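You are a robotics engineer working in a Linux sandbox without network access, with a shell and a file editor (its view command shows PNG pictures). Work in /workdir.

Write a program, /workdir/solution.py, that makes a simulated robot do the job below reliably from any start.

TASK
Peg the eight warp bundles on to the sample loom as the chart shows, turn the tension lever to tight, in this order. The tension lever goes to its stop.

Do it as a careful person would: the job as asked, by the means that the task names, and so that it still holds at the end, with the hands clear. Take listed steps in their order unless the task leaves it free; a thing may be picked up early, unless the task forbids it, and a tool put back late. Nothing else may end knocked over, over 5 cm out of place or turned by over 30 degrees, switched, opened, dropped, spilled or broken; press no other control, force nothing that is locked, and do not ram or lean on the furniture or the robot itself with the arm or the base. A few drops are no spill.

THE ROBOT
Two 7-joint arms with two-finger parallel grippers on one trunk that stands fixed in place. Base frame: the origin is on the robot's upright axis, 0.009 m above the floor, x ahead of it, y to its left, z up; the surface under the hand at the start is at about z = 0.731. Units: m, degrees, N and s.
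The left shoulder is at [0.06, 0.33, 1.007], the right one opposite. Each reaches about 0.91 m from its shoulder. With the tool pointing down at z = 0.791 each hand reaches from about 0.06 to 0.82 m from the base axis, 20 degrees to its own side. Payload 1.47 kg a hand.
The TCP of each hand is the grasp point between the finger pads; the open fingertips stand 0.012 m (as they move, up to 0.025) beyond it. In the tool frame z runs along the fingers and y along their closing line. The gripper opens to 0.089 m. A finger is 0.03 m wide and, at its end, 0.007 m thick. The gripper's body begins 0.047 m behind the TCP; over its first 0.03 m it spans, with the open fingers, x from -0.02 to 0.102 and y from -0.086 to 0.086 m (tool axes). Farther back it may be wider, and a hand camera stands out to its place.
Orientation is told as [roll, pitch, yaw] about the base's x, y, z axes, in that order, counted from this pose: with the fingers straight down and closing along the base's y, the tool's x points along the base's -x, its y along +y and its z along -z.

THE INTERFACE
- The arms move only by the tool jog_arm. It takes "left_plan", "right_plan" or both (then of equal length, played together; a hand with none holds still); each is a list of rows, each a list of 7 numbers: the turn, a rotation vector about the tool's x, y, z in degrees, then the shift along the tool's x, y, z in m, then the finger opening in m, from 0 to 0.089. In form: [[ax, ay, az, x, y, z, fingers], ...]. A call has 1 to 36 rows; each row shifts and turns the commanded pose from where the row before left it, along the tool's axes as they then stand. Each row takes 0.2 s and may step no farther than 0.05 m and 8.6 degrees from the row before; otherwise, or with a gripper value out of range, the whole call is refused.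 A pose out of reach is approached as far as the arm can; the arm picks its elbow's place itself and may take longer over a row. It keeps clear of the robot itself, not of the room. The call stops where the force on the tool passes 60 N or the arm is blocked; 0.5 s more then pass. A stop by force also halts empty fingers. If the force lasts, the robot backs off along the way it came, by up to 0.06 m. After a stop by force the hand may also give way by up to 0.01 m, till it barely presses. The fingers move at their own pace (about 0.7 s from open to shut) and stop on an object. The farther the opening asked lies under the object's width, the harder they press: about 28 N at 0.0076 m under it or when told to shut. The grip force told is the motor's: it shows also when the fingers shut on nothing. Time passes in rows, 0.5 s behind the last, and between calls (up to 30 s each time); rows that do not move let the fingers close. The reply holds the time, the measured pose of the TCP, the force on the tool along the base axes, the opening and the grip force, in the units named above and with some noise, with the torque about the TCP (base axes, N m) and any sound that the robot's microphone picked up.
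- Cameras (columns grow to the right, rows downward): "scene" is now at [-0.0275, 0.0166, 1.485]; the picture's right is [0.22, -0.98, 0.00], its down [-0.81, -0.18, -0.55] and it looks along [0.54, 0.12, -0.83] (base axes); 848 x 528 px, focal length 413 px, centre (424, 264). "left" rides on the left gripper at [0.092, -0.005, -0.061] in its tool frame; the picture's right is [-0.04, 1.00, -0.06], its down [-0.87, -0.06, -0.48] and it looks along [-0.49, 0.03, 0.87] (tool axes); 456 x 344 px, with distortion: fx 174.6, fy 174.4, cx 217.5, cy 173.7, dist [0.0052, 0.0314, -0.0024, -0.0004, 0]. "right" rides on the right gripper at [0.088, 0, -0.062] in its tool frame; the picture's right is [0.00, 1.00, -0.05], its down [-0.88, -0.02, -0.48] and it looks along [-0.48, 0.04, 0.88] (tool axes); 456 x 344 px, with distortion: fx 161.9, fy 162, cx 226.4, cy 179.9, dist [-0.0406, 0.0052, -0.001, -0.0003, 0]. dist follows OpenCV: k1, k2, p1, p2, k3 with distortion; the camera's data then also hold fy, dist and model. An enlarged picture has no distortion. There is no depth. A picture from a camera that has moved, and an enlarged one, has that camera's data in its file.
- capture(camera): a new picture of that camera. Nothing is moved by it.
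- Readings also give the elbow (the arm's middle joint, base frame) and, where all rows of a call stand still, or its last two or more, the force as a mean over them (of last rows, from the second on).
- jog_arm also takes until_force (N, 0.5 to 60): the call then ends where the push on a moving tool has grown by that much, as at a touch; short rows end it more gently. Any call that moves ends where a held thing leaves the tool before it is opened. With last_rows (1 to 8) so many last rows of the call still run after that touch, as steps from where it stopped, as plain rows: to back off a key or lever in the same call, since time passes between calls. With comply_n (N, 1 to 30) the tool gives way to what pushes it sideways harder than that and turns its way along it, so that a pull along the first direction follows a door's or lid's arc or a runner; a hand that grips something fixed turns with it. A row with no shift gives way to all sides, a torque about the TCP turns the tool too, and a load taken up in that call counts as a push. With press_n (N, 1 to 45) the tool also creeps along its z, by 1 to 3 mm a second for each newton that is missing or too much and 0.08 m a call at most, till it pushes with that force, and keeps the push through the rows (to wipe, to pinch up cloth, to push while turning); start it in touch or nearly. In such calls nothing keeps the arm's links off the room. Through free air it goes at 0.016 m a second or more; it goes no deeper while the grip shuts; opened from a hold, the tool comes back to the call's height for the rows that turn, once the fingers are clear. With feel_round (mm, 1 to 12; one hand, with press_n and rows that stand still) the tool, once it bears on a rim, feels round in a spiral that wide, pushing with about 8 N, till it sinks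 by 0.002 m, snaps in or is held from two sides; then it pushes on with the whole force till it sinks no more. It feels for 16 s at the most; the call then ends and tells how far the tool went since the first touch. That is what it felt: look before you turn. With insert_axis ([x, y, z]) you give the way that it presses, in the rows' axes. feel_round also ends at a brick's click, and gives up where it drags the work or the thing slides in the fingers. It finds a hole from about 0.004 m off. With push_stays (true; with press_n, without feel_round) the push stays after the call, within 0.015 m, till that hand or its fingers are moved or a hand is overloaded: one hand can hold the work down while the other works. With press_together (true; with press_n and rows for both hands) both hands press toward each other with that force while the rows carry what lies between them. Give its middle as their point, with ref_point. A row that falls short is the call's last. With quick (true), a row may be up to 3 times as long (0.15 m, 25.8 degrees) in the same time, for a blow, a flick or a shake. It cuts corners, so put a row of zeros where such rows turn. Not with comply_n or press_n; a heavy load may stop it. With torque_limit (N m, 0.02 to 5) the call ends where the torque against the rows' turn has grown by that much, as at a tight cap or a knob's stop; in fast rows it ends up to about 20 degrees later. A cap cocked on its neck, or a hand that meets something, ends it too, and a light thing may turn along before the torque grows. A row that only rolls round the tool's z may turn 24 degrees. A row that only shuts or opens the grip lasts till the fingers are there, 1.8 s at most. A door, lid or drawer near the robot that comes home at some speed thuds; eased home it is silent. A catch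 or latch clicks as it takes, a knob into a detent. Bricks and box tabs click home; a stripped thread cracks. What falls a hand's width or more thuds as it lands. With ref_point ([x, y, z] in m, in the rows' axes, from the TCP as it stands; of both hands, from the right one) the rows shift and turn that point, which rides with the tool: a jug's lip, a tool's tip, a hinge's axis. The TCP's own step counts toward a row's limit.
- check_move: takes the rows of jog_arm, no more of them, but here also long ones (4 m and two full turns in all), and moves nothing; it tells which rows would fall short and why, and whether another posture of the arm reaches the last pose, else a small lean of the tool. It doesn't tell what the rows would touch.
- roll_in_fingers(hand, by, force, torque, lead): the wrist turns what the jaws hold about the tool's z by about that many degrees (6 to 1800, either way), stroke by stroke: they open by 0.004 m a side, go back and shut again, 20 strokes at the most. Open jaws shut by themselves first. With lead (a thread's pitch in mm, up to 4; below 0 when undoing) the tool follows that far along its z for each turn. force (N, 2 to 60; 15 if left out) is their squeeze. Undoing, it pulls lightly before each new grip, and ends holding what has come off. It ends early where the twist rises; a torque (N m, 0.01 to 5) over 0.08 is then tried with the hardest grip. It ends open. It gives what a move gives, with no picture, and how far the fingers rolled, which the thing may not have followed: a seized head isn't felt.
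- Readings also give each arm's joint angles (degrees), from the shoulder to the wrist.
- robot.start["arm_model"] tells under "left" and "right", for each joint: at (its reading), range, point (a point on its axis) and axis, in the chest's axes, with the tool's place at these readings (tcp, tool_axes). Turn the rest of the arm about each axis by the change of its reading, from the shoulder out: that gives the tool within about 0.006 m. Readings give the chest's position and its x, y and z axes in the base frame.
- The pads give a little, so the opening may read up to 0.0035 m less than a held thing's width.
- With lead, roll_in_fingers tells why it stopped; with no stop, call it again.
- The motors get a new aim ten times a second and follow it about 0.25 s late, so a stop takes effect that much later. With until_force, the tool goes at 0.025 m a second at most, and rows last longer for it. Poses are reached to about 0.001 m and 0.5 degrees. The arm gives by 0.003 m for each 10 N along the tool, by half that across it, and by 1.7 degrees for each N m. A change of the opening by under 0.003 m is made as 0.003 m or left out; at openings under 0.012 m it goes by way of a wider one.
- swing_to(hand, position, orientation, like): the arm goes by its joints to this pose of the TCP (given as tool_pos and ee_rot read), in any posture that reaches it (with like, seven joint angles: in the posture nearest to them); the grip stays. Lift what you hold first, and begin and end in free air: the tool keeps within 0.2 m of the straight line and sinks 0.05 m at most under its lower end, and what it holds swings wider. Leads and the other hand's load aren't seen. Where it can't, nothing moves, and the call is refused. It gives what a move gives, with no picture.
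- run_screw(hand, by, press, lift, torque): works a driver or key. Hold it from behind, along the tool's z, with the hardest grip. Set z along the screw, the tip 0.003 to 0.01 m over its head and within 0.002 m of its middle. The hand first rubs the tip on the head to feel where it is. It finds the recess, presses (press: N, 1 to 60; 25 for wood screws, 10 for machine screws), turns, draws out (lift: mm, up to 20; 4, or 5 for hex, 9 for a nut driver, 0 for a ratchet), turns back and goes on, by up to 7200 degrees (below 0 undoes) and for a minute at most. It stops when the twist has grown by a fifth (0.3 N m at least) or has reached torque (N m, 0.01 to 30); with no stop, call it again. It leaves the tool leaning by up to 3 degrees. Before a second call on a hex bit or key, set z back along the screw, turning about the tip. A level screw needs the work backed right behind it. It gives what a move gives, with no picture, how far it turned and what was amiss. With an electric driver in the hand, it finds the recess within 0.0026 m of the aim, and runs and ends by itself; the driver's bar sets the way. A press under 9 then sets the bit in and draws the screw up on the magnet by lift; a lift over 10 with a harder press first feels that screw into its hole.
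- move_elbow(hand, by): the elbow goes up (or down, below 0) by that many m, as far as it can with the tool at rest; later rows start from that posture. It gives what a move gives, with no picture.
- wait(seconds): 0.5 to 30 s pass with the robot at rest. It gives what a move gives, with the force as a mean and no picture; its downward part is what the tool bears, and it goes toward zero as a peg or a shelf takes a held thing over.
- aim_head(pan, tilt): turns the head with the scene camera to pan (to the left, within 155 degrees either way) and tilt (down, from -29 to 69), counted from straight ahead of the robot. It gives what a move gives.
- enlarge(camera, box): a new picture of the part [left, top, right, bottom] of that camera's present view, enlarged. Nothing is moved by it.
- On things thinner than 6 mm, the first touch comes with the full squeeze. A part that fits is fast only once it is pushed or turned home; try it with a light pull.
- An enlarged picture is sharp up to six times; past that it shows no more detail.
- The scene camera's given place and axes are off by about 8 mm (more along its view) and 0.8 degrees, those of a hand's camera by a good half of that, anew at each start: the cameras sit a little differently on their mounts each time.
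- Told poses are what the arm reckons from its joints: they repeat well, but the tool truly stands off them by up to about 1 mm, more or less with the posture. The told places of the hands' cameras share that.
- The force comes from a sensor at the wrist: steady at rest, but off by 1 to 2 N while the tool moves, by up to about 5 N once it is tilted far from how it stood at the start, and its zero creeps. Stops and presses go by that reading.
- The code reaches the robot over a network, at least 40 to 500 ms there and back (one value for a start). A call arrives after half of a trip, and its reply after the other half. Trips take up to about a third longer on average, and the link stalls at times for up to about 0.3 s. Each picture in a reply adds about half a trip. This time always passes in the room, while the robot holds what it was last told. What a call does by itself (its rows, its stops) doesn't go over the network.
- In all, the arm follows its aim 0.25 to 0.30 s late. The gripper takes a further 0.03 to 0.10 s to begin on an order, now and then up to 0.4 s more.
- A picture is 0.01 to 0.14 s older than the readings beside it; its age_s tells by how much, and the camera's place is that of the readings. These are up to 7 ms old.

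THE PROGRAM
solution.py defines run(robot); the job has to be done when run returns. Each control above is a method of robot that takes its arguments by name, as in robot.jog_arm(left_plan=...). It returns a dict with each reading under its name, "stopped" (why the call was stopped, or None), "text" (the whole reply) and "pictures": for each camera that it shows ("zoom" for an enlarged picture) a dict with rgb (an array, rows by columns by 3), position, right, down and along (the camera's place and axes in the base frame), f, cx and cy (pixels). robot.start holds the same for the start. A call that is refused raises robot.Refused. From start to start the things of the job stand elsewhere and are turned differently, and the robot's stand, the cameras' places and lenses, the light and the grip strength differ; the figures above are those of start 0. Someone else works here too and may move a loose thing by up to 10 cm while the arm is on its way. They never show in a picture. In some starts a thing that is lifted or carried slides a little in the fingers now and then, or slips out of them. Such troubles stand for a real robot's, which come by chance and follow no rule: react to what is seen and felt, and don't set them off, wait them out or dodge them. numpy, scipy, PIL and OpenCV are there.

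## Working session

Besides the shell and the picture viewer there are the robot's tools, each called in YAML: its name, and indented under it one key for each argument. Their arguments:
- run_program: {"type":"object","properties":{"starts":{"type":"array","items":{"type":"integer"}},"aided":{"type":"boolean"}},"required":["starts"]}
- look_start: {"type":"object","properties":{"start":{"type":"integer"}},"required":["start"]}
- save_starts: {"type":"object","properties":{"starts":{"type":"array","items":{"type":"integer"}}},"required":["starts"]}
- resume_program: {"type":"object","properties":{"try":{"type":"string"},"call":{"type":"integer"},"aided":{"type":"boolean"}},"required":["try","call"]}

Start 0 reads:
t: 0.0
left_tool_pos: [0.4601, 0.2716, 1.0315]
left_ee_rot: [0.1, 0.0, 0.0]
left_force: [0.0, 0.0, 0.0]
left_torque: [0.0, 0.0, 0.0]
left_gripper_width: 0.0889
left_grip_force: 0.1
left_joint angles: [71.8, -26.3, -52.7, 120.3, -21.3, 77.3, -153.0]
left_elbow: [0.0679, 0.439, 1.2841]
right_tool_pos: [0.376, -0.1101, 1.0635]
right_ee_rot: [0.0, 0.0, 0.0]
right_force: [0.0, 0.0, 0.0]
right_torque: [0.0, 0.0, 0.0]
right_gripper_width: 0.0889
right_grip_force: 0.1
right_joint angles: [54.1, -19.1, -16.2, 119.5, -5.4, 79.0, -140.2]
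right_elbow: [0.0438, -0.378, 1.3]
chest position: [0.0, -0.0001, 1.007]
chest axes: [[1.0, 0.0005, 0.0], [-0.0005, 1.0, 0.0], [0.0, 0.0, 1.0]]
head pan, tilt: [12.6, 56.5]
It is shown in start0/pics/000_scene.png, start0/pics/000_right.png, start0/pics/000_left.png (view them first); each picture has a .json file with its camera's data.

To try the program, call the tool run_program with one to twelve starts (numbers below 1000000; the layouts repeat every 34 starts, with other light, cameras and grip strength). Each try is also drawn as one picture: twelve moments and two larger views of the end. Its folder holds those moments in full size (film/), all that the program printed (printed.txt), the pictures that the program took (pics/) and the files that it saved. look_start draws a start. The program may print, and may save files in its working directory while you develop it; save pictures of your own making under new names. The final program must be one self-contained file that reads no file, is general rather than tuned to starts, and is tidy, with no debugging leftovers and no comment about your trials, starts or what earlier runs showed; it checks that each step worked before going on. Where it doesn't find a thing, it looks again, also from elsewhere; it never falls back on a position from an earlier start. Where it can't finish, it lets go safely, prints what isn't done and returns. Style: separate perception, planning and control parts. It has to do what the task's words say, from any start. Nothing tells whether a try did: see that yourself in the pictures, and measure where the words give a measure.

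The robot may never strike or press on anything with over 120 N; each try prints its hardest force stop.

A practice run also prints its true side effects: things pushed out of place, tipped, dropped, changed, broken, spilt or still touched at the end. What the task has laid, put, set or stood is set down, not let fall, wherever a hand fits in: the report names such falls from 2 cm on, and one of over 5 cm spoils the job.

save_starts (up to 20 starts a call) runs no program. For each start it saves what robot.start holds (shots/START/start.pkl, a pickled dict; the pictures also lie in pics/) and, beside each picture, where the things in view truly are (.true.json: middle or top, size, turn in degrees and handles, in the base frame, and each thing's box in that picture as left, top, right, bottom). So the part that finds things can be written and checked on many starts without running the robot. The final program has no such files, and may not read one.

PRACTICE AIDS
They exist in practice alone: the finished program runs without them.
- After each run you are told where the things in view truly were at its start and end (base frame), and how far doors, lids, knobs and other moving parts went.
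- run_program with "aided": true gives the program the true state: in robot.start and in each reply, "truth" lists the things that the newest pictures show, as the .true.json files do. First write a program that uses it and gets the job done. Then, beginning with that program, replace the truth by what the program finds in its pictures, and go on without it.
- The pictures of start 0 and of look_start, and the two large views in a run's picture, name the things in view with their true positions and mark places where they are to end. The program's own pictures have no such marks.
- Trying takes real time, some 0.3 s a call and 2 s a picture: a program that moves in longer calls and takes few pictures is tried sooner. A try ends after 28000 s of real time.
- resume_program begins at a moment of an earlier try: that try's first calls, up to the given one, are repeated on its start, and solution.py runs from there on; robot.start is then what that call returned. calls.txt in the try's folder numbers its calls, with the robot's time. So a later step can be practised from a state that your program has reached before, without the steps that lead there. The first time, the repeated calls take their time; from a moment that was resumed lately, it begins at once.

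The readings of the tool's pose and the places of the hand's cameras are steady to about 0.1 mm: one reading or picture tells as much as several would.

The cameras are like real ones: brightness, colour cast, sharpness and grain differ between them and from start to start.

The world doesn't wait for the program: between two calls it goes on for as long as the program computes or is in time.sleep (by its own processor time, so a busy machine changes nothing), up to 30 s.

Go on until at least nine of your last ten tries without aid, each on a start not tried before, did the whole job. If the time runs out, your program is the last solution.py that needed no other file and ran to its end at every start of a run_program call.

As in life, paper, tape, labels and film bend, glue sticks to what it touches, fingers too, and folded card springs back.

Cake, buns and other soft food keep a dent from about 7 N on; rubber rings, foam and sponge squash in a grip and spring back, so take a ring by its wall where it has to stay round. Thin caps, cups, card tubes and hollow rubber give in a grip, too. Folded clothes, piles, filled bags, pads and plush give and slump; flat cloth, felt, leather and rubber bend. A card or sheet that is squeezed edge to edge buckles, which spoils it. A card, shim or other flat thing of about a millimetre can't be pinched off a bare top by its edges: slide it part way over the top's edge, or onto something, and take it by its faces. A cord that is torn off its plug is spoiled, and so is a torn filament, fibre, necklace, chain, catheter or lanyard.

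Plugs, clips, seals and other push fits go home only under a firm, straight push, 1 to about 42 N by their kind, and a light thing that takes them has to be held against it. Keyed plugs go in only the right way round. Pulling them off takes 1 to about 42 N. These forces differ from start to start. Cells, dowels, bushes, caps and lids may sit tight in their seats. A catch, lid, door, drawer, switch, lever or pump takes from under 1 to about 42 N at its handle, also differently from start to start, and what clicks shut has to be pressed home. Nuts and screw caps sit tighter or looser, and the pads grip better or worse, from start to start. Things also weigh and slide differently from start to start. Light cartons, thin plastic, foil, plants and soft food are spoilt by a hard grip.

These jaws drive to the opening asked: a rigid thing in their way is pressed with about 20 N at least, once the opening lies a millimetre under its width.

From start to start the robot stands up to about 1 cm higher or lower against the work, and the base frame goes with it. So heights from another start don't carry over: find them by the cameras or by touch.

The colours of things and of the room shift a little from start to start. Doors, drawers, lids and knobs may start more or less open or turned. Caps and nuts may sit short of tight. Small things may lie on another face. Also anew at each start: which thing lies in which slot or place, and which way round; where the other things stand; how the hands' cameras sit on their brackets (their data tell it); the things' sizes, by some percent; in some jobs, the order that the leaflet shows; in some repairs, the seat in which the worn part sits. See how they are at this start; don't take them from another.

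```bash
cd /workdir; ls -laR . | head -50; cat start0/pics/*.json
```

```text
.:
total 16
drwxr-xr-x  4 agent agent 4096 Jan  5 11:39 .
drwxr-xr-x 22 root  root  4096 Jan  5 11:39 ..
drwxr-xr-x  2 agent agent 4096 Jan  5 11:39 pics
drwxr-xr-x  3 agent agent 4096 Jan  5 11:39 start0

./pics:
total 8
drwxr-xr-x 2 agent agent 4096 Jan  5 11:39 .
drwxr-xr-x 4 agent agent 4096 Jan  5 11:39 ..

./start0:
total 12
drwxr-xr-x 3 agent agent 4096 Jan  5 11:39 .
drwxr-xr-x 4 agent agent 4096 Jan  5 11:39 ..
drwxr-xr-x 2 agent agent 4096 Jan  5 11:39 pics

./start0/pics:
total 1224
drwxr-xr-x 2 agent agent   4096 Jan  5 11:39 .
drwxr-xr-x 3 agent agent   4096 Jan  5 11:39 ..
-rw-r--r-- 1 agent agent    275 Jan  1  1970 000_left.json
-rw-r--r-- 1 agent agent 244850 Jan  1  1970 000_left.png
-rw-r--r-- 1 agent agent    277 Jan  1  1970 000_right.json
-rw-r--r-- 1 agent agent 248630 Jan  1  1970 000_right.png
-rw-r--r-- 1 agent agent    197 Jan  1  1970 000_scene.json
-rw-r--r-- 1 agent agent 737134 Jan  1  1970 000_scene.png
{"position": [0.3679, 0.265, 1.0923], "right": [0.0417, 0.9974, 0.0589], "down": [0.8733, -0.065, 0.4828], "along": [0.4854, 0.0313, -0.8737], "f": 174.6, "cx": 217.5, "cy": 173.7, "fy": 174.4, "dist": [0.0052, 0.0314, -0.0024, -0.0004, 0], "model": "radial", "age_s": 0.044}{"position": [0.2891, -0.1084, 1.1248], "right": [0.0015, 0.9989, 0.048], "down": [0.8793, -0.0242, 0.4756], "along": [0.4762, 0.0415, -0.8784], "f": 161.9, "cx": 226.4, "cy": 179.9, "fy": 162.0, "dist": [-0.0406, 0.0052, -0.001, -0.0003, 0], "model": "radial", "age_s": 0.053}{"position": [-0.0275, 0.0166, 1.485], "right": [0.2181, -0.9759, 0.0], "down": [-0.8138, -0.1819, -0.552], "along": [0.5387, 0.1204, -0.8338], "f": 412.7, "cx": 424.0, "cy": 264.0, "age_s": 0.054}
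```

View /workdir/start0/pics/000_scene.png

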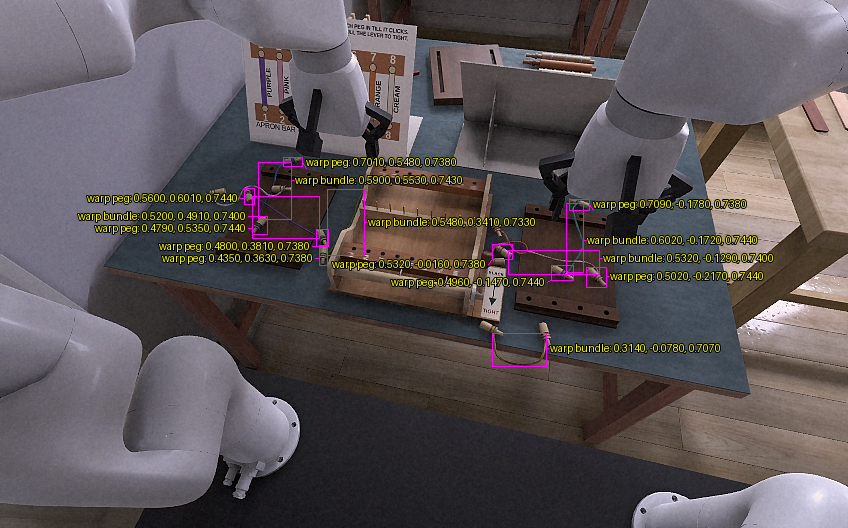

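View /workdir/start0/pics/000_right.png

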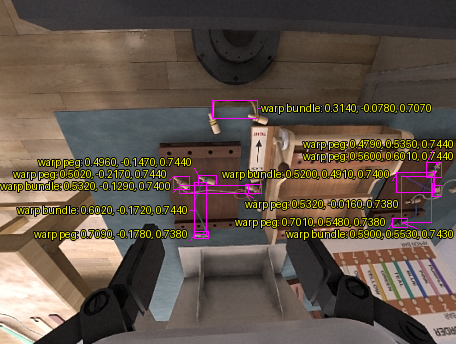

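View /workdir/start0/pics/000_left.png

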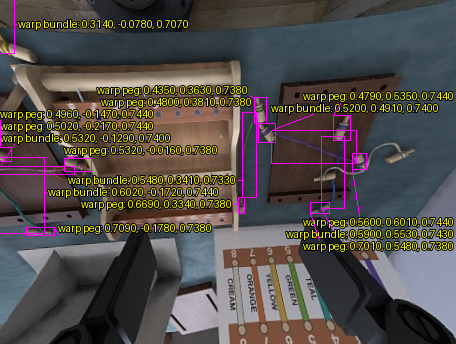

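save_starts:
  starts: [0,1,2,3,4,5,6,7,8,9,10,11]

```text
shots/0: start.pkl, pics/000_scene.true.json, pics/000_right.true.json, pics/000_left.true.json
shots/1: start.pkl, pics/000_scene.true.json, pics/000_right.true.json, pics/000_left.true.json
shots/2: start.pkl, pics/000_scene.true.json, pics/000_right.true.json, pics/000_left.true.json
shots/3: start.pkl, pics/000_scene.true.json, pics/000_right.true.json, pics/000_left.true.json
shots/4: start.pkl, pics/000_scene.true.json, pics/000_right.true.json, pics/000_left.true.json
shots/5: start.pkl, pics/000_scene.true.json, pics/000_right.true.json, pics/000_left.true.json
shots/6: start.pkl, pics/000_scene.true.json, pics/000_right.true.json, pics/000_left.true.json
shots/7: start.pkl, pics/000_scene.true.json, pics/000_right.true.json, pics/000_left.true.json
shots/8: start.pkl, pics/000_scene.true.json, pics/000_right.true.json, pics/000_left.true.json
shots/9: start.pkl, pics/000_scene.true.json, pics/000_right.true.json, pics/000_left.true.json
shots/10: start.pkl, pics/000_scene.true.json, pics/000_right.true.json, pics/000_left.true.json
shots/11: start.pkl, pics/000_scene.true.json, pics/000_right.true.json, pics/000_left.true.json
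```

look_start:
  start: 1

```text
t: 0.0
left_tool_pos: [0.416, 0.2027, 1.08]
left_ee_rot: [0.0, 0.0, 0.0]
left_force: [0.0, 0.0, 0.0]
left_torque: [0.0, 0.0, 0.0]
left_gripper_width: 0.0887
left_grip_force: 0.1
left_joint angles: [71.8, -27.6, -40.4, 117.3, -17.5, 84.6, -143.6]
left_elbow: [0.061, 0.4359, 1.2848]
right_tool_pos: [0.4222, -0.1889, 1.0345]
right_ee_rot: [0.0, 0.0, 0.0]
right_force: [0.0, 0.0, 0.0]
right_torque: [0.0, 0.0, 0.0]
right_gripper_width: 0.0887
right_grip_force: 0.1
right_joint angles: [65.8, -22.9, -37.6, 123.2, -14.2, 75.7, -146.0]
right_elbow: [0.0578, -0.412, 1.2932]
chest position: [0.0001, 0.0001, 1.0069]
chest axes: [[1.0, 0.0002, 0.0], [-0.0002, 1.0, 0.0], [0.0, 0.0, 1.0]]
pictures: runs/002_start1/pics/000_scene.png, runs/002_start1/pics/000_right.png, runs/002_start1/pics/000_left.png
```

```bash
cd /workdir; ls shots/0 shots/0/pics; python3 -c "
import json
for c in ['scene','left','right']:
    d=json.load(open(f'shots/0/pics/000_{c}.true.json'))
    print(c,type(d))
    for t in (d if isinstance(d,list) else d.items()): print(t)
"; python3 -c "
import pickle
d=pickle.load(open('shots/0/start.pkl','rb'))
for k,v in d.items():
    if k!='pictures': print(k,v)
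print({k:list(v) for k,v in d['pictures'].items()})
"; nproc; free -g; python3 --version; pip list 2>/dev/null
```

```text
shots/0:
pics
start.pkl

shots/0/pics:
000_left.json
000_left.png
000_left.true.json
000_right.json
000_right.png
000_right.true.json
000_scene.json
000_scene.png
000_scene.true.json
scene <class 'dict'>
('time_s', 0.0)
('things', [{'name': 'warp bundle', 'centre': [0.52, 0.491, 0.74], 'corners': [[0.562, 0.603, 0.744], [0.562, 0.603, 0.744], [0.478, 0.379, 0.738], [0.478, 0.379, 0.738]], 'top_z': 0.744, 'box': [252, 196, 319, 238]}, {'name': 'warp peg', 'centre': [0.56, 0.601, 0.744], 'size': [0.016, 0.016, 0.047], 'yaw': 131.0, 'tilt': 90, 'foot_top_z': [0.735, 0.754], 'box': [244, 188, 254, 204]}, {'name': 'warp peg', 'centre': [0.48, 0.381, 0.738], 'size': [0.016, 0.016, 0.047], 'yaw': -49.0, 'tilt': 90, 'foot_top_z': [0.729, 0.748], 'box': [316, 229, 328, 246]}, {'name': 'warp bundle', 'centre': [0.532, -0.129, 0.74], 'corners': [[0.533, -0.014, 0.738], [0.533, -0.014, 0.738], [0.5, -0.219, 0.744], [0.53, -0.215, 0.739]], 'top_z': 0.744, 'box': [508, 250, 599, 274]}, {'name': 'warp peg', 'centre': [0.502, -0.217, 0.744], 'size': [0.016, 0.016, 0.047], 'yaw': 134.0, 'tilt': 90, 'foot_top_z': [0.735, 0.754], 'box': [586, 267, 606, 287]}, {'name': 'warp peg', 'centre': [0.532, -0.016, 0.738], 'size': [0.016, 0.016, 0.047], 'yaw': 153.0, 'tilt': 90, 'foot_top_z': [0.729, 0.748], 'box': [492, 244, 512, 259]}, {'name': 'warp bundle', 'centre': [0.59, 0.553, 0.743], 'corners': [[0.702, 0.546, 0.738], [0.702, 0.546, 0.738], [0.477, 0.536, 0.744], [0.477, 0.536, 0.744]], 'top_z': 0.757, 'box': [258, 162, 291, 219]}, {'name': 'warp peg', 'centre': [0.479, 0.535, 0.744], 'size': [0.016, 0.016, 0.047], 'yaw': -97.0, 'tilt': 90, 'foot_top_z': [0.735, 0.754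], 'box': [252, 216, 267, 234]}, {'name': 'warp peg', 'centre': [0.701, 0.548, 0.738], 'size': [0.016, 0.016, 0.047], 'yaw': -150.0, 'tilt': 90, 'foot_top_z': [0.729, 0.748], 'box': [283, 157, 302, 166]}, {'name': 'warp bundle', 'centre': [0.602, -0.172, 0.744], 'corners': [[0.71, -0.176, 0.738], [0.495, -0.15, 0.744], [0.495, -0.15, 0.744], [0.71, -0.176, 0.738]], 'top_z': 0.757, 'box': [566, 203, 583, 272]}, {'name': 'warp peg', 'centre': [0.496, -0.147, 0.744], 'size': [0.016, 0.016, 0.047], 'yaw': 155.0, 'tilt': 90, 'foot_top_z': [0.735, 0.754], 'box': [551, 265, 573, 280]}, {'name': 'warp peg', 'centre': [0.709, -0.178, 0.738], 'size': [0.016, 0.016, 0.047], 'yaw': 165.0, 'tilt': 90, 'foot_top_z': [0.729, 0.748], 'box': [569, 199, 589, 210]}, {'name': 'warp bundle', 'centre': [0.548, 0.341, 0.733], 'corners': [[0.667, 0.334, 0.738], [0.433, 0.363, 0.738], [0.433, 0.363, 0.738], [0.667, 0.334, 0.738]], 'top_z': 0.738, 'box': [327, 189, 364, 255]}, {'name': 'warp peg', 'centre': [0.435, 0.363, 0.738], 'size': [0.016, 0.016, 0.047], 'yaw': 107.0, 'tilt': 90, 'foot_top_z': [0.729, 0.748], 'box': [319, 245, 327, 265]}, {'name': 'warp peg', 'centre': [0.669, 0.334, 0.738], 'size': [0.016, 0.016, 0.047], 'yaw': -89.0, 'tilt': 90, 'foot_top_z': [0.729, 0.748]}, {'name': 'warp bundle', 'centre': [0.314, -0.078, 0.707], 'corners': [[0.349, -0.124, 0.738], [0.34, -0.023, 0.738], [0.306, -0.034, 0.723], [0.306, -0.12, 0.723]], 'top_z': 0.738, 'box': [492, 333, 546, 366]}])
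left <class 'dict'>
('time_s', 0.0)
('things', [{'name': 'warp bundle', 'centre': [0.52, 0.491, 0.74], 'corners': [[0.562, 0.603, 0.744], [0.562, 0.603, 0.744], [0.478, 0.379, 0.738], [0.478, 0.379, 0.738]], 'top_z': 0.744, 'box': [271, 130, 356, 163]}, {'name': 'warp peg', 'centre': [0.56, 0.601, 0.744], 'size': [0.016, 0.016, 0.047], 'yaw': 131.0, 'tilt': 90, 'foot_top_z': [0.735, 0.754], 'box': [352, 153, 366, 169]}, {'name': 'warp peg', 'centre': [0.48, 0.381, 0.738], 'size': [0.016, 0.016, 0.047], 'yaw': -49.0, 'tilt': 90, 'foot_top_z': [0.729, 0.748], 'box': [258, 123, 275, 142]}, {'name': 'warp bundle', 'centre': [0.532, -0.129, 0.74], 'corners': [[0.533, -0.014, 0.738], [0.533, -0.014, 0.738], [0.5, -0.219, 0.744], [0.53, -0.215, 0.739]], 'top_z': 0.744, 'box': [-45, 166, 74, 174]}, {'name': 'warp peg', 'centre': [0.502, -0.217, 0.744], 'size': [0.016, 0.016, 0.047], 'yaw': 134.0, 'tilt': 90, 'foot_top_z': [0.735, 0.754], 'box': [-90, 147, -33, 168]}, {'name': 'warp peg', 'centre': [0.532, -0.016, 0.738], 'size': [0.016, 0.016, 0.047], 'yaw': 153.0, 'tilt': 90, 'foot_top_z': [0.729, 0.748], 'box': [64, 158, 91, 171]}, {'name': 'warp bundle', 'centre': [0.59, 0.553, 0.743], 'corners': [[0.702, 0.546, 0.738], [0.702, 0.546, 0.738], [0.477, 0.536, 0.744], [0.477, 0.536, 0.744]], 'top_z': 0.757, 'box': [321, 136, 344, 208]}, {'name': 'warp peg', 'centre': [0.479, 0.535, 0.744], 'size': [0.016, 0.016, 0.047], 'yaw': -97.0, 'tilt': 90, 'foot_top_z': [0.735, 0.754], 'box': [333, 115, 350, 140]}, {'name': 'warp peg', 'centre': [0.701, 0.548, 0.738], 'size': [0.016, 0.016, 0.047], 'yaw': -150.0, 'tilt': 90, 'foot_top_z': [0.729, 0.748], 'box': [310, 202, 329, 213]}, {'name': 'warp bundle', 'centre': [0.602, -0.172, 0.744], 'corners': [[0.71, -0.176, 0.738], [0.495, -0.15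, 0.744], [0.495, -0.15, 0.744], [0.71, -0.176, 0.738]], 'top_z': 0.757, 'box': [-14, 157, 44, 233]}, {'name': 'warp peg', 'centre': [0.496, -0.147, 0.744], 'size': [0.016, 0.016, 0.047], 'yaw': 155.0, 'tilt': 90, 'foot_top_z': [0.735, 0.754], 'box': [-33, 147, 11, 161]}, {'name': 'warp peg', 'centre': [0.709, -0.178, 0.738], 'size': [0.016, 0.016, 0.047], 'yaw': 165.0, 'tilt': 90, 'foot_top_z': [0.729, 0.748], 'box': [26, 227, 54, 235]}, {'name': 'warp bundle', 'centre': [0.548, 0.341, 0.733], 'corners': [[0.667, 0.334, 0.738], [0.433, 0.363, 0.738], [0.433, 0.363, 0.738], [0.667, 0.334, 0.738]], 'top_z': 0.738, 'box': [242, 112, 256, 197]}, {'name': 'warp peg', 'centre': [0.435, 0.363, 0.738], 'size': [0.016, 0.016, 0.047], 'yaw': 107.0, 'tilt': 90, 'foot_top_z': [0.729, 0.748], 'box': [254, 97, 266, 123]}, {'name': 'warp peg', 'centre': [0.669, 0.334, 0.738], 'size': [0.016, 0.016, 0.047], 'yaw': -89.0, 'tilt': 90, 'foot_top_z': [0.729, 0.748], 'box': [238, 197, 244, 213]}, {'name': 'warp bundle', 'centre': [0.314, -0.078, 0.707], 'corners': [[0.349, -0.124, 0.738], [0.34, -0.023, 0.738], [0.306, -0.034, 0.723], [0.306, -0.12, 0.723]], 'top_z': 0.738, 'box': [-119, -5, 14, 53]}])
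right <class 'dict'>
('time_s', 0.0)
('things', [{'name': 'warp bundle', 'centre': [0.52, 0.491, 0.74], 'corners': [[0.562, 0.603, 0.744], [0.562, 0.603, 0.744], [0.478, 0.379, 0.738], [0.478, 0.379, 0.738]], 'top_z': 0.744, 'box': [396, 172, 434, 192]}, {'name': 'warp peg', 'centre': [0.56, 0.601, 0.744], 'size': [0.016, 0.016, 0.047], 'yaw': 131.0, 'tilt': 90, 'foot_top_z': [0.735, 0.754], 'box': [432, 185, 441, 196]}, {'name': 'warp peg', 'centre': [0.48, 0.381, 0.738], 'size': [0.016, 0.016, 0.047], 'yaw': -49.0, 'tilt': 90, 'foot_top_z': [0.729, 0.748]}, {'name': 'warp bundle', 'centre': [0.532, -0.129, 0.74], 'corners': [[0.533, -0.014, 0.738], [0.533, -0.014, 0.738], [0.5, -0.219, 0.744], [0.53, -0.215, 0.739]], 'top_z': 0.744, 'box': [179, 185, 248, 193]}, {'name': 'warp peg', 'centre': [0.502, -0.217, 0.744], 'size': [0.016, 0.016, 0.047], 'yaw': 134.0, 'tilt': 90, 'foot_top_z': [0.735, 0.754], 'box': [173, 176, 189, 189]}, {'name': 'warp peg', 'centre': [0.532, -0.016, 0.738], 'size': [0.016, 0.016, 0.047], 'yaw': 153.0, 'tilt': 90, 'foot_top_z': [0.729, 0.748], 'box': [245, 184, 261, 193]}, {'name': 'warp bundle', 'centre': [0.59, 0.553, 0.743], 'corners': [[0.702, 0.546, 0.738], [0.702, 0.546, 0.738], [0.477, 0.536, 0.744], [0.477, 0.536, 0.744]], 'top_z': 0.757, 'box': [401, 176, 431, 222]}, {'name': 'warp peg', 'centre': [0.479, 0.535, 0.744], 'size': [0.016, 0.016, 0.047], 'yaw': -97.0, 'tilt': 90, 'foot_top_z': [0.735, 0.754], 'box': [426, 162, 441, 177]}, {'name': 'warp peg', 'centre': [0.701, 0.548, 0.738], 'size': [0.016, 0.016, 0.047], 'yaw': -150.0, 'tilt': 90, 'foot_top_z': [0.729, 0.748], 'box': [392, 218, 407, 227]}, {'name': 'warp bundle', 'centre': [0.602, -0.172, 0.744], 'corners': [[0.71, -0.176, 0.738], [0.495, -0.15, 0.744], [0.495, -0.15, 0.744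], [0.71, -0.176, 0.738]], 'top_z': 0.757, 'box': [194, 182, 206, 234]}, {'name': 'warp peg', 'centre': [0.496, -0.147, 0.744], 'size': [0.016, 0.016, 0.047], 'yaw': 155.0, 'tilt': 90, 'foot_top_z': [0.735, 0.754], 'box': [198, 175, 216, 185]}, {'name': 'warp peg', 'centre': [0.709, -0.178, 0.738], 'size': [0.016, 0.016, 0.047], 'yaw': 165.0, 'tilt': 90, 'foot_top_z': [0.729, 0.748], 'box': [194, 231, 208, 238]}, {'name': 'warp bundle', 'centre': [0.548, 0.341, 0.733], 'corners': [[0.667, 0.334, 0.738], [0.433, 0.363, 0.738], [0.433, 0.363, 0.738], [0.667, 0.334, 0.738]], 'top_z': 0.738}, {'name': 'warp peg', 'centre': [0.435, 0.363, 0.738], 'size': [0.016, 0.016, 0.047], 'yaw': 107.0, 'tilt': 90, 'foot_top_z': [0.729, 0.748]}, {'name': 'warp peg', 'centre': [0.669, 0.334, 0.738], 'size': [0.016, 0.016, 0.047], 'yaw': -89.0, 'tilt': 90, 'foot_top_z': [0.729, 0.748]}, {'name': 'warp bundle', 'centre': [0.314, -0.078, 0.707], 'corners': [[0.349, -0.124, 0.738], [0.34, -0.023, 0.738], [0.306, -0.034, 0.723], [0.306, -0.12, 0.723]], 'top_z': 0.738, 'box': [212, 100, 257, 118]}])
stopped None
text t: 0.0
left_tool_pos: [0.4601, 0.2716, 1.0315]
left_ee_rot: [0.1, 0.0, 0.0]
left_force: [0.0, 0.0, 0.0]
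left_torque: [0.0, 0.0, 0.0]
left_gripper_width: 0.0889
left_grip_force: 0.1
left_joint angles: [71.8, -26.3, -52.7, 120.3, -21.3, 77.3, -153.0]
left_elbow: [0.0679, 0.439, 1.2841]
right_tool_pos: [0.376, -0.1101, 1.0635]
right_ee_rot: [0.0, 0.0, 0.0]
right_force: [0.0, 0.0, 0.0]
right_torque: [0.0, 0.0, 0.0]
right_gripper_width: 0.0889
right_grip_force: 0.1
right_joint angles: [54.1, -19.1, -16.2, 119.5, -5.4, 79.0, -140.2]
right_elbow: [0.0438, -0.378, 1.3]
chest position: [0.0, -0.0001, 1.007]
chest axes: [[1.0, 0.0005, 0.0], [-0.0005, 1.0, 0.0], [0.0, 0.0, 1.0]]
head pan, tilt: [12.6, 56.5]
t 0.0
left_tool_pos [0.4601, 0.2716, 1.0315]
left_ee_rot [0.1, 0.0, 0.0]
left_force [0.0, 0.0, 0.0]
left_torque [0.0, 0.0, 0.0]
left_gripper_width 0.0889
left_grip_force 0.1
left_joint angles [71.8, -26.3, -52.7, 120.3, -21.3, 77.3, -153.0]
left_elbow [0.0679, 0.439, 1.2841]
right_tool_pos [0.376, -0.1101, 1.0635]
right_ee_rot [0.0, 0.0, 0.0]
right_force [0.0, 0.0, 0.0]
right_torque [0.0, 0.0, 0.0]
right_gripper_width 0.0889
right_grip_force 0.1
right_joint angles [54.1, -19.1, -16.2, 119.5, -5.4, 79.0, -140.2]
right_elbow [0.0438, -0.378, 1.3]
chest position [0.0, -0.0001, 1.007]
chest axes [[1.0, 0.0005, 0.0], [-0.0005, 1.0, 0.0], [0.0, 0.0, 1.0]]
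head pan, tilt [12.6, 56.5]
arm_model {'left': {'at': [71.76, -26.34, -52.68, 120.34, -21.32, 77.32, -152.98], 'range': [[-175.0, 175.0], [-116.0, 118.0], [-175.0, 175.0], [-3.0, 181.0], [-175.0, 175.0], [-95.0, 178.0], [-175.0, 175.0]], 'point': [[0.06, 0.33, 0.0], [0.06, 0.33, 0.0], [0.0193, 0.4535, 0.2626], [0.0679, 0.4394, 0.2767], [0.3924, 0.3053, 0.2716], [0.3924, 0.3053, 0.2716], [0.46, 0.2709, 0.1746]], 'axis': [[0.0, 0.0, -1.0], [0.9497, 0.3131, 0.0], [0.1389, -0.4214, -0.8962], [0.3527, 0.8667, -0.3528], [-0.8688, 0.4434, 0.2206], [0.455, 0.8905, 0.0019], [0.0001, -0.0022, 1.0]], 'slides': [False, False, False, False, False, False, False], 'tcp': [0.46, 0.2713, 0.0248], 'tool_axes': [[-1.0, 0.0008, 0.0001], [0.0008, 1.0, 0.0022], [-0.0001, 0.0022, -1.0]]}, 'right': {'at': [54.06, -19.15, -16.16, 119.55, -5.35, 78.98, -140.23], 'range': [[-175.0, 175.0], [-116.0, 118.0], [-175.0, 175.0], [-3.0, 181.0], [-175.0, 175.0], [-95.0, 178.0], [-175.0, 175.0]], 'point': [[0.06, -0.33, 0.0], [0.06, -0.33, 0.0], [0.0036, -0.4078, 0.2768], [0.0434, -0.3778, 0.2933], [0.3177, -0.1588, 0.3034], [0.3177, -0.1588, 0.3034], [0.3761, -0.1102, 0.2063]], 'axis': [[0.0, 0.0, 1.0], [-0.8096, 0.587, 0.0], [-0.1925, -0.2655, 0.9447], [-0.6233, 0.7766, 0.0913], [0.7543, 0.6279, -0.1918], [-0.6398, 0.7685, -0.0003], [-0.0004, -0.0007, -1.0]], 'slides': [False, False, False, False, False, False, False], 'tcp': [0.376, -0.1103, 0.0565], 'tool_axes': [[-1.0, -0.0001, 0.0004], [-0.0001, 1.0, -0.0007], [-0.0004, -0.0007, -1.0]]}}
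{'scene': ['position', 'right', 'down', 'along', 'f', 'cx', 'cy', 'age_s', 'rgb'], 'right': ['position', 'right', 'down', 'along', 'f', 'cx', 'cy', 'fy', 'dist', 'model', 'age_s', 'rgb'], 'left': ['position', 'right', 'down', 'along', 'f', 'cx', 'cy', 'fy', 'dist', 'model', 'age_s', 'rgb']}
2
               total        used        free      shared  buff/cache   available
Mem:               3           0           3           0           0           3
Swap:              0           0           0
Python 3.13.15
```

View /workdir/shots/0/pics/000_scene.png

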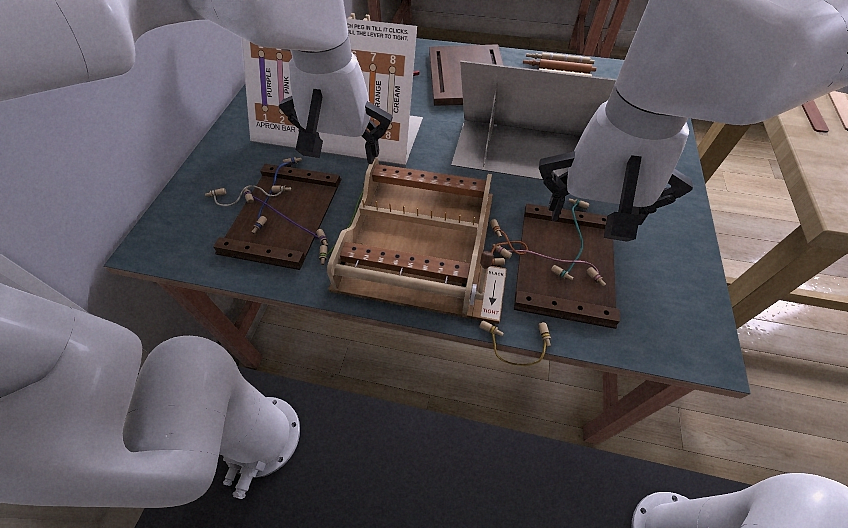

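View /workdir/runs/002_start1/pics/000_scene.png

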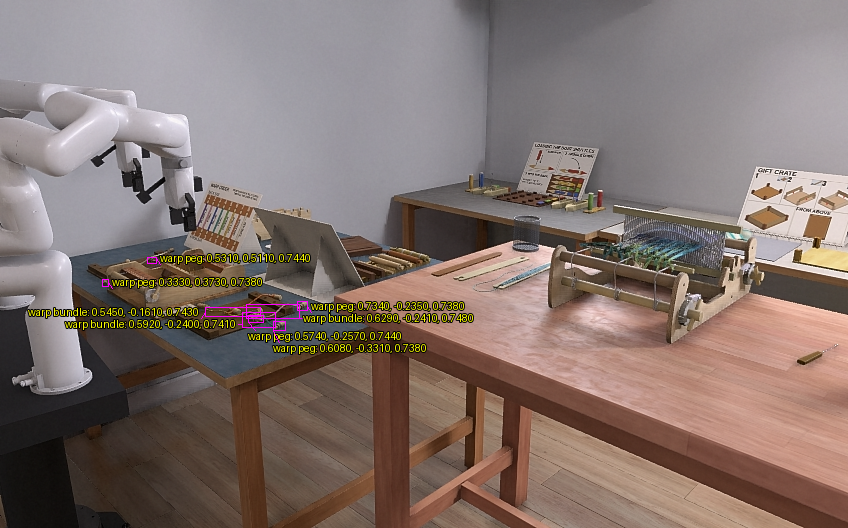

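View /tmp/m.png

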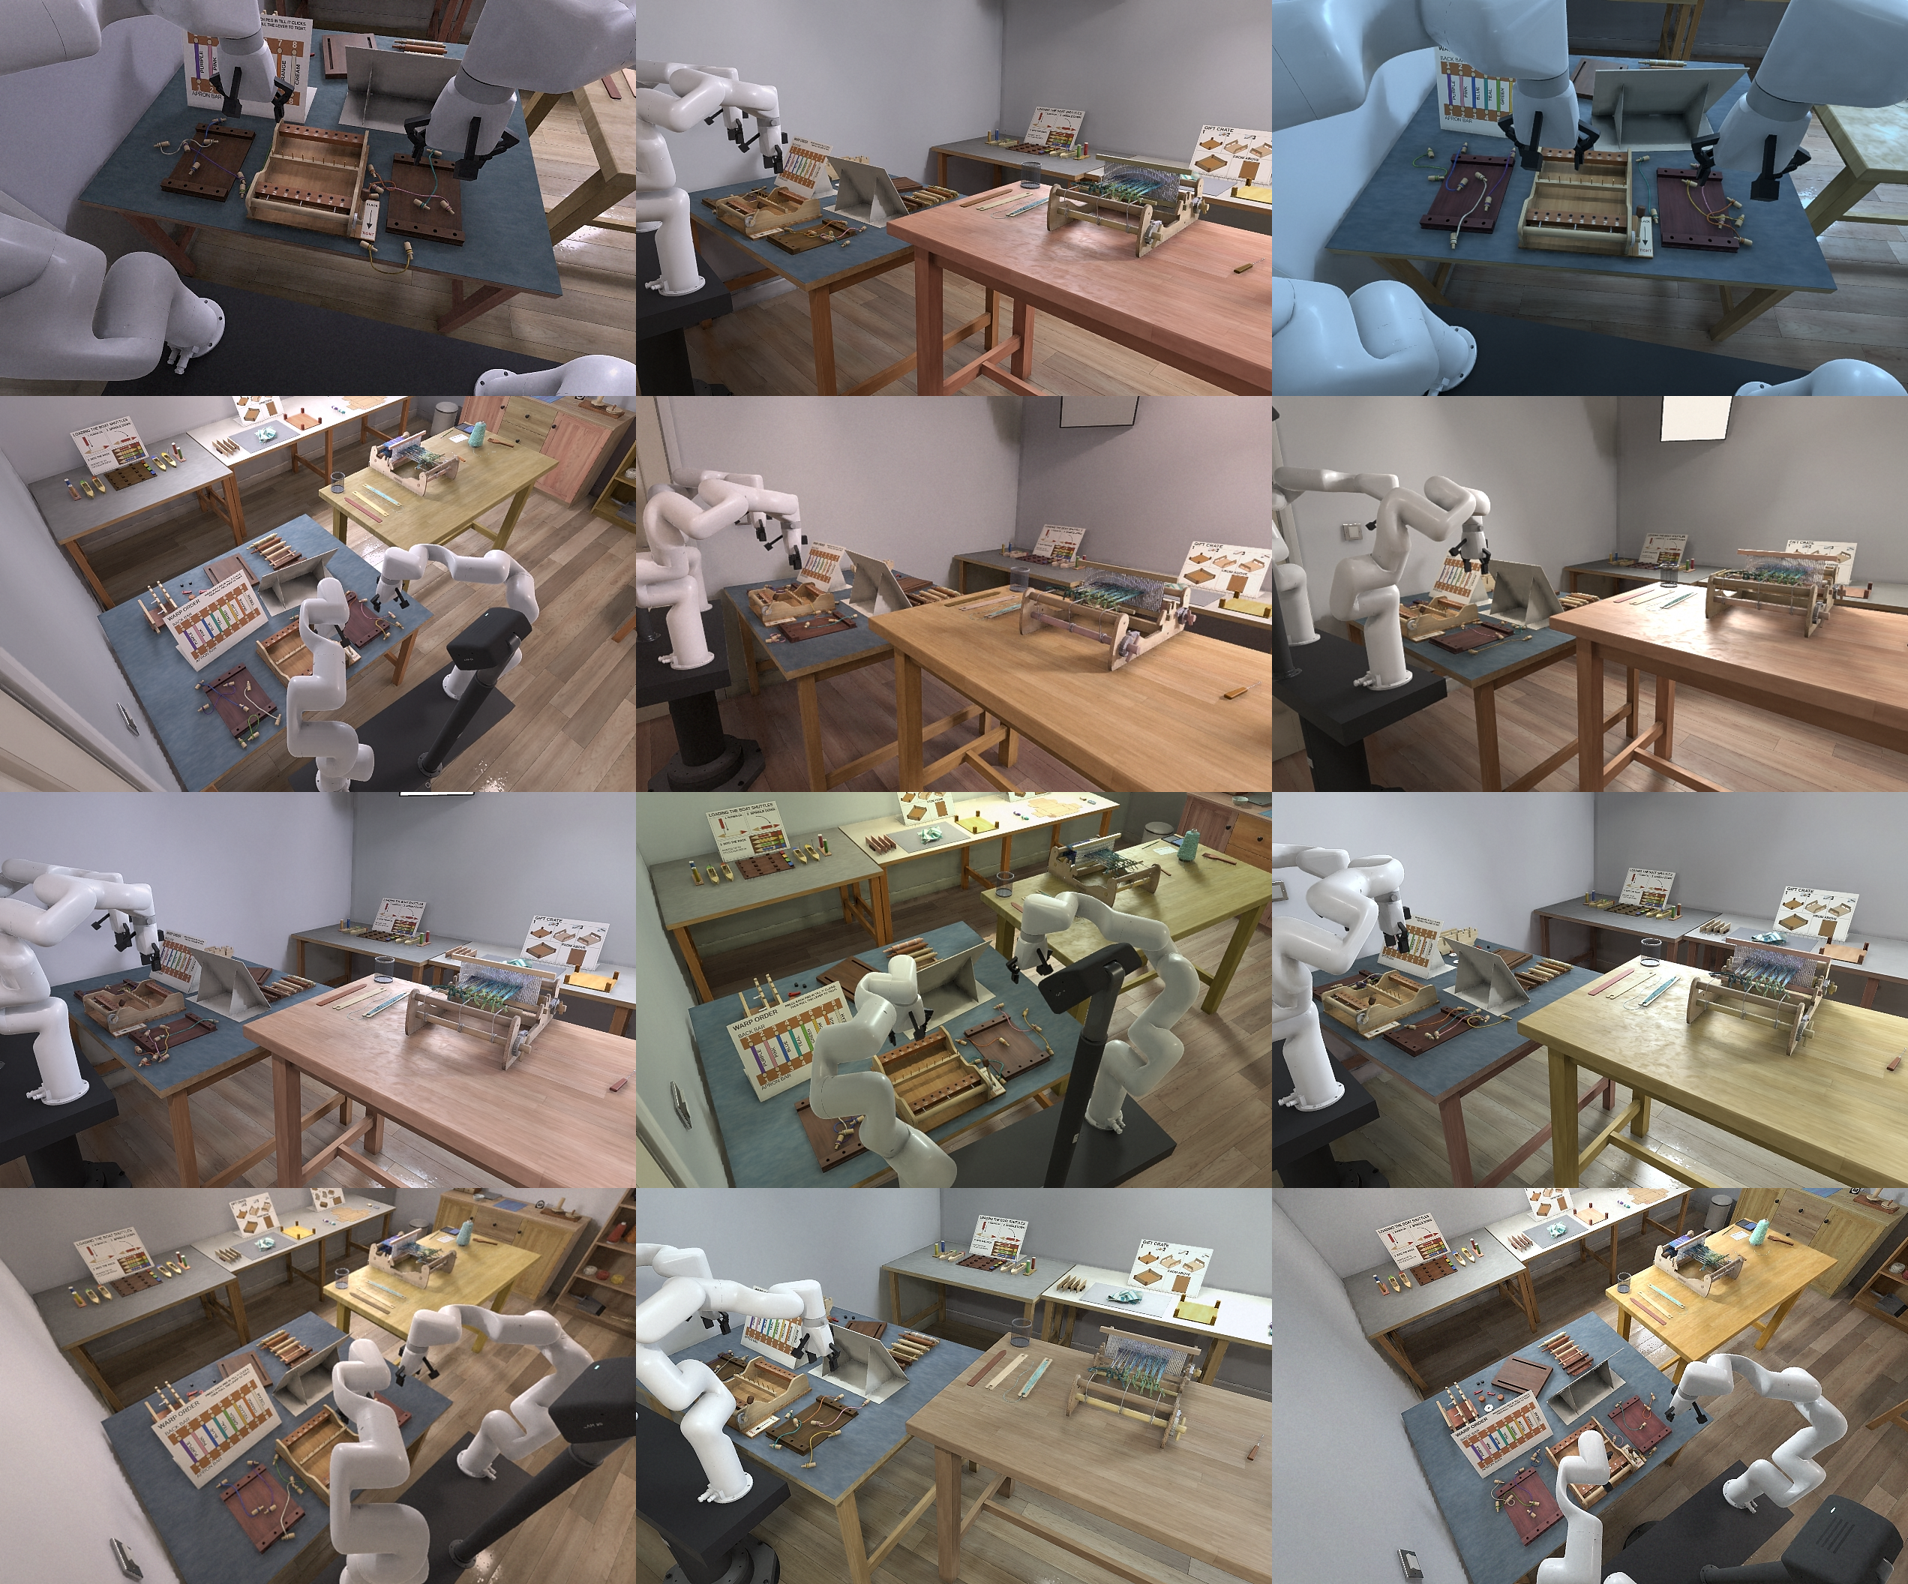

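```bash
mkdir -p /workdir/dev && cd /workdir && cat > dev/base.py <<'EOF'
import numpy as np, cv2, pickle, time
from scipy.spatial.transform import Rotation as Rot
R0 = np.diag([-1.0, 1.0, -1.0])
def rpy2R(rpy): return Rot.from_euler('xyz', rpy, degrees=True).as_matrix() @ R0
def R2rpy(R): return Rot.from_matrix(R @ R0.T).as_euler('xyz', degrees=True)
class Bot:
    def __init__(s, robot):
        s.r = robot; s.last = robot.start; s.n=0
        s.w = {h: s.last[h+'_gripper_width'] for h in ('left','right')}
    def pose(s, h): return np.array(s.last[h+'_tool_pos']), rpy2R(s.last[h+'_ee_rot'])
    def rows(s, h, p1, R1, w=None, step=0.045, ang=8):
        p, R = s.pose(h); w = min(s.w[h],0.089) if w is None else w; s.w[h]=w
        rv = Rot.from_matrix(R.T @ R1).as_rotvec(degrees=True)
        n = int(max(1, np.ceil(np.linalg.norm(p1-p)/step), np.ceil(np.linalg.norm(rv)/ang)))
        out=[]; Rc=R
        for i in range(n):
            d = Rc.T @ (np.array(p1)-p)/n
            out.append([*(rv/n), *d, w]); Rc = Rc @ Rot.from_rotvec(rv/n, degrees=True).as_matrix()
        return [[float(x) for x in r] for r in out]
    def move(s, h, p1, R1=None, w=None, step=0.045, **kw):
        if R1 is None: R1 = s.pose(h)[1]
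        s.last = s.r.jog_arm(**{h+'_plan': s.rows(h, np.array(p1,float), R1, w, step)}, **kw)
        p,R = s.pose(h)
        print(h,'->',np.round(p1,4),'got',p,s.last[h+'_ee_rot'],'F',s.last[h+'_force'],'w',s.last[h+'_gripper_width'],s.last['stopped'], 't',s.last['t'], list(s.last.get('pictures',{})))
        return s.last
    def zoom(s, cam, box, name=None):
        r = s.r.enlarge(camera=cam, box=[int(b) for b in box]); z = r['pictures']['zoom']
        print('zoom',cam,box,z['rgb'].shape,{k:v for k,v in z.items() if k!='rgb'})
        return z
EOF
cat dev/base.py > solution.py; cat >> solution.py <<'EOF'
def run(robot):
    b = Bot(robot)
    r=b.move('right',[0.45,-0.25,1.05],rpy2R([0,28,0]))
    print(r['text'])
    b.move('left',[0.60,0.40,1.0],rpy2R([0,-35,0]))
    robot.capture(camera='left')
    b.zoom('left',[114,40,342,212])
    b.move('left',[0.58,0.17,0.95],rpy2R([0,28,0]))
    robot.capture(camera='left')
    b.zoom('left',[0,0,456,344])
    b.zoom('left',[114,86,342,258])
    b.zoom('left',[114,86,228,172])
    b.zoom('left',[180,100,256,157])
    b.move('left',[0.62,0.52,0.90],rpy2R([0,28,0]))
    b.zoom('left',[0,0,456,344])
    b.zoom('left',[114,86,342,258])
    b.zoom('scene',[320,150,520,330])
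    b.zoom('scene',[450,210,590,370])
EOF
```

```text
(no output)
```

run_program:
  starts: [0]
  aided: true

```text
start 0: the program ran to its end; ended at 12 s after 15 calls; force stops 0; side effects: none; picture: runs/003_start0/film.png
truly, at the start (base frame, m): warp bundle middle [0.52, 0.491, 0.74]; warp peg middle [0.56, 0.601, 0.744], turned 131.0 degrees; warp peg middle [0.48, 0.381, 0.738], turned -49.0 degrees; warp bundle middle [0.532, -0.129, 0.74]; warp peg middle [0.502, -0.217, 0.744], turned 134.0 degrees; warp peg middle [0.532, -0.016, 0.738], turned 153.0 degrees; warp bundle middle [0.59, 0.553, 0.743]; warp peg middle [0.479, 0.535, 0.744], turned -97.0 degrees; warp peg middle [0.701, 0.548, 0.738], turned -150.0 degrees; warp bundle middle [0.602, -0.172, 0.744]; warp peg middle [0.496, -0.147, 0.744], turned 155.0 degrees; warp peg middle [0.709, -0.178, 0.738], turned 165.0 degrees; warp bundle middle [0.548, 0.341, 0.733]; warp peg middle [0.435, 0.363, 0.738], turned 107.0 degrees; warp peg middle [0.669, 0.334, 0.738], turned -89.0 degrees; warp bundle middle [0.314, -0.078, 0.707]
truly, at the end (base frame, m): warp bundle middle [0.52, 0.491, 0.74]; warp peg middle [0.56, 0.601, 0.744], turned 131.0 degrees; warp peg middle [0.48, 0.381, 0.738], turned -49.0 degrees; warp bundle middle [0.532, -0.129, 0.74]; warp peg middle [0.502, -0.217, 0.744], turned 134.0 degrees; warp peg middle [0.532, -0.016, 0.738], turned 153.0 degrees; warp bundle middle [0.59, 0.553, 0.743]; warp peg middle [0.479, 0.535, 0.744], turned -97.0 degrees; warp peg middle [0.701, 0.548, 0.738], turned -150.0 degrees; warp bundle middle [0.602, -0.172, 0.744]; warp peg middle [0.496, -0.147, 0.744], turned 155.0 degrees; warp peg middle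 [0.709, -0.178, 0.738], turned 165.0 degrees; warp bundle middle [0.548, 0.341, 0.733]; warp peg middle [0.435, 0.363, 0.738], turned 107.0 degrees; warp bundle middle [0.314, -0.078, 0.707]; warp peg middle [0.34, -0.021, 0.738], turned 163.0 degrees
398]), 'f': 352.2, 'cx': 207.3, 'cy': 267.2, 'age_s': 0.052}
left -> [0.58 0.17 0.95] got [0.5807 0.1707 0.9506] [-0.3, 27.8, 0.2] F [1.4, -1.0, -0.5] w 0.0889 None t 6.2 []
zoom left [0, 0, 456, 344] (347, 456, 3) {'position': array([0.5271, 0.1635, 1.0463]), 'right': array([0.0594, 0.9979, 0.0259]), 'down': array([ 0.998 , -0.0599,  0.0205]), 'along': array([ 0.022 ,  0.0246, -0.9995]), 'f': 181.3, 'cx': 219.7, 'cy': 173.9, 'age_s': 0.033}
zoom left [114, 86, 342, 258] (347, 456, 3) {'position': array([0.5271, 0.1636, 1.0466]), 'right': array([0.0593, 0.9979, 0.0255]), 'down': array([ 0.998 , -0.0598,  0.0214]), 'along': array([ 0.0228,  0.0242, -0.9995]), 'f': 352.0, 'cx': 207.3, 'cy': 176.0, 'age_s': 0.041}
zoom left [114, 86, 228, 172] (347, 456, 3) {'position': array([0.5271, 0.1636, 1.0466]), 'right': array([0.0593, 0.9979, 0.0255]), 'down': array([ 0.9979, -0.0599,  0.0216]), 'along': array([ 0.0231,  0.0242, -0.9995]), 'f': 701.8, 'cx': 413.5, 'cy': 351.7, 'age_s': 0.039}
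zoom left [180, 100, 256, 157] (347, 456, 3) {'position': array([0.527 , 0.1636, 1.0467]), 'right': array([0.0593, 0.9979, 0.0255]), 'down': array([ 0.9979, -0.0599,  0.0218]), 'along': array([ 0.0232,  0.0242, -0.9994]), 'f': 1049.0, 'cx': 224.9, 'cy': 443.8, 'age_s': 0.023}
left -> [0.62 0.52 0.9 ] got [0.617  0.4885 0.9041] [0.1, 27.9, 0.0] F [0.9, -0.8, -0.3] w 0.0889 None t 10.4 []
zoom left [0, 0, 456, 344] (347, 456, 3) {'position': array([0.564 , 0.4817, 1.0006]), 'right': array([0.0638, 0.9974, 0.0331]), 'down': array([ 0.9977, -0.0644,  0.0182]), 'along': array([ 0.0202,  0.0319, -0.9993]), 'f': 181.3, 'cx': 219.7, 'cy': 173.9, 'age_s': 0.026}
zoom left [114, 86, 342, 258] (347, 456, 3) {'position': array([0.564 , 0.4816, 1.0006]), 'right': array([0.0638, 0.9974, 0.0332]), 'down': array([ 0.9977, -0.0644,  0.0182]), 'along': array([ 0.0203,  0.0319, -0.9993]), 'f': 352.0, 'cx': 207.3, 'cy': 176.0, 'age_s': 0.02}
zoom scene [320, 150, 520, 330] (528, 848, 3) {'position': array([-0.0275,  0.0166,  1.485 ]), 'right': array([ 0.2177, -0.976 ,  0.    ]), 'down': array([-0.8139, -0.1815, -0.552 ]), 'along': array([ 0.5388,  0.1202, -0.8338]), 'f': 1210.6, 'cx': 435.7, 'cy': 334.4, 'age_s': 0.025}
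zoom scene [450, 210, 590, 370] (528, 848, 3) {'position': array([-0.0275,  0.0166,  1.485 ]), 'right': array([ 0.2177, -0.976 ,  0.    ]), 'down': array([-0.8139, -0.1815, -0.552 ]), 'along': array([ 0.5388,  0.1202, -0.8338]), 'f': 1361.9, 'cx': 107.2, 'cy': 178.2, 'age_s': 0.042}
```

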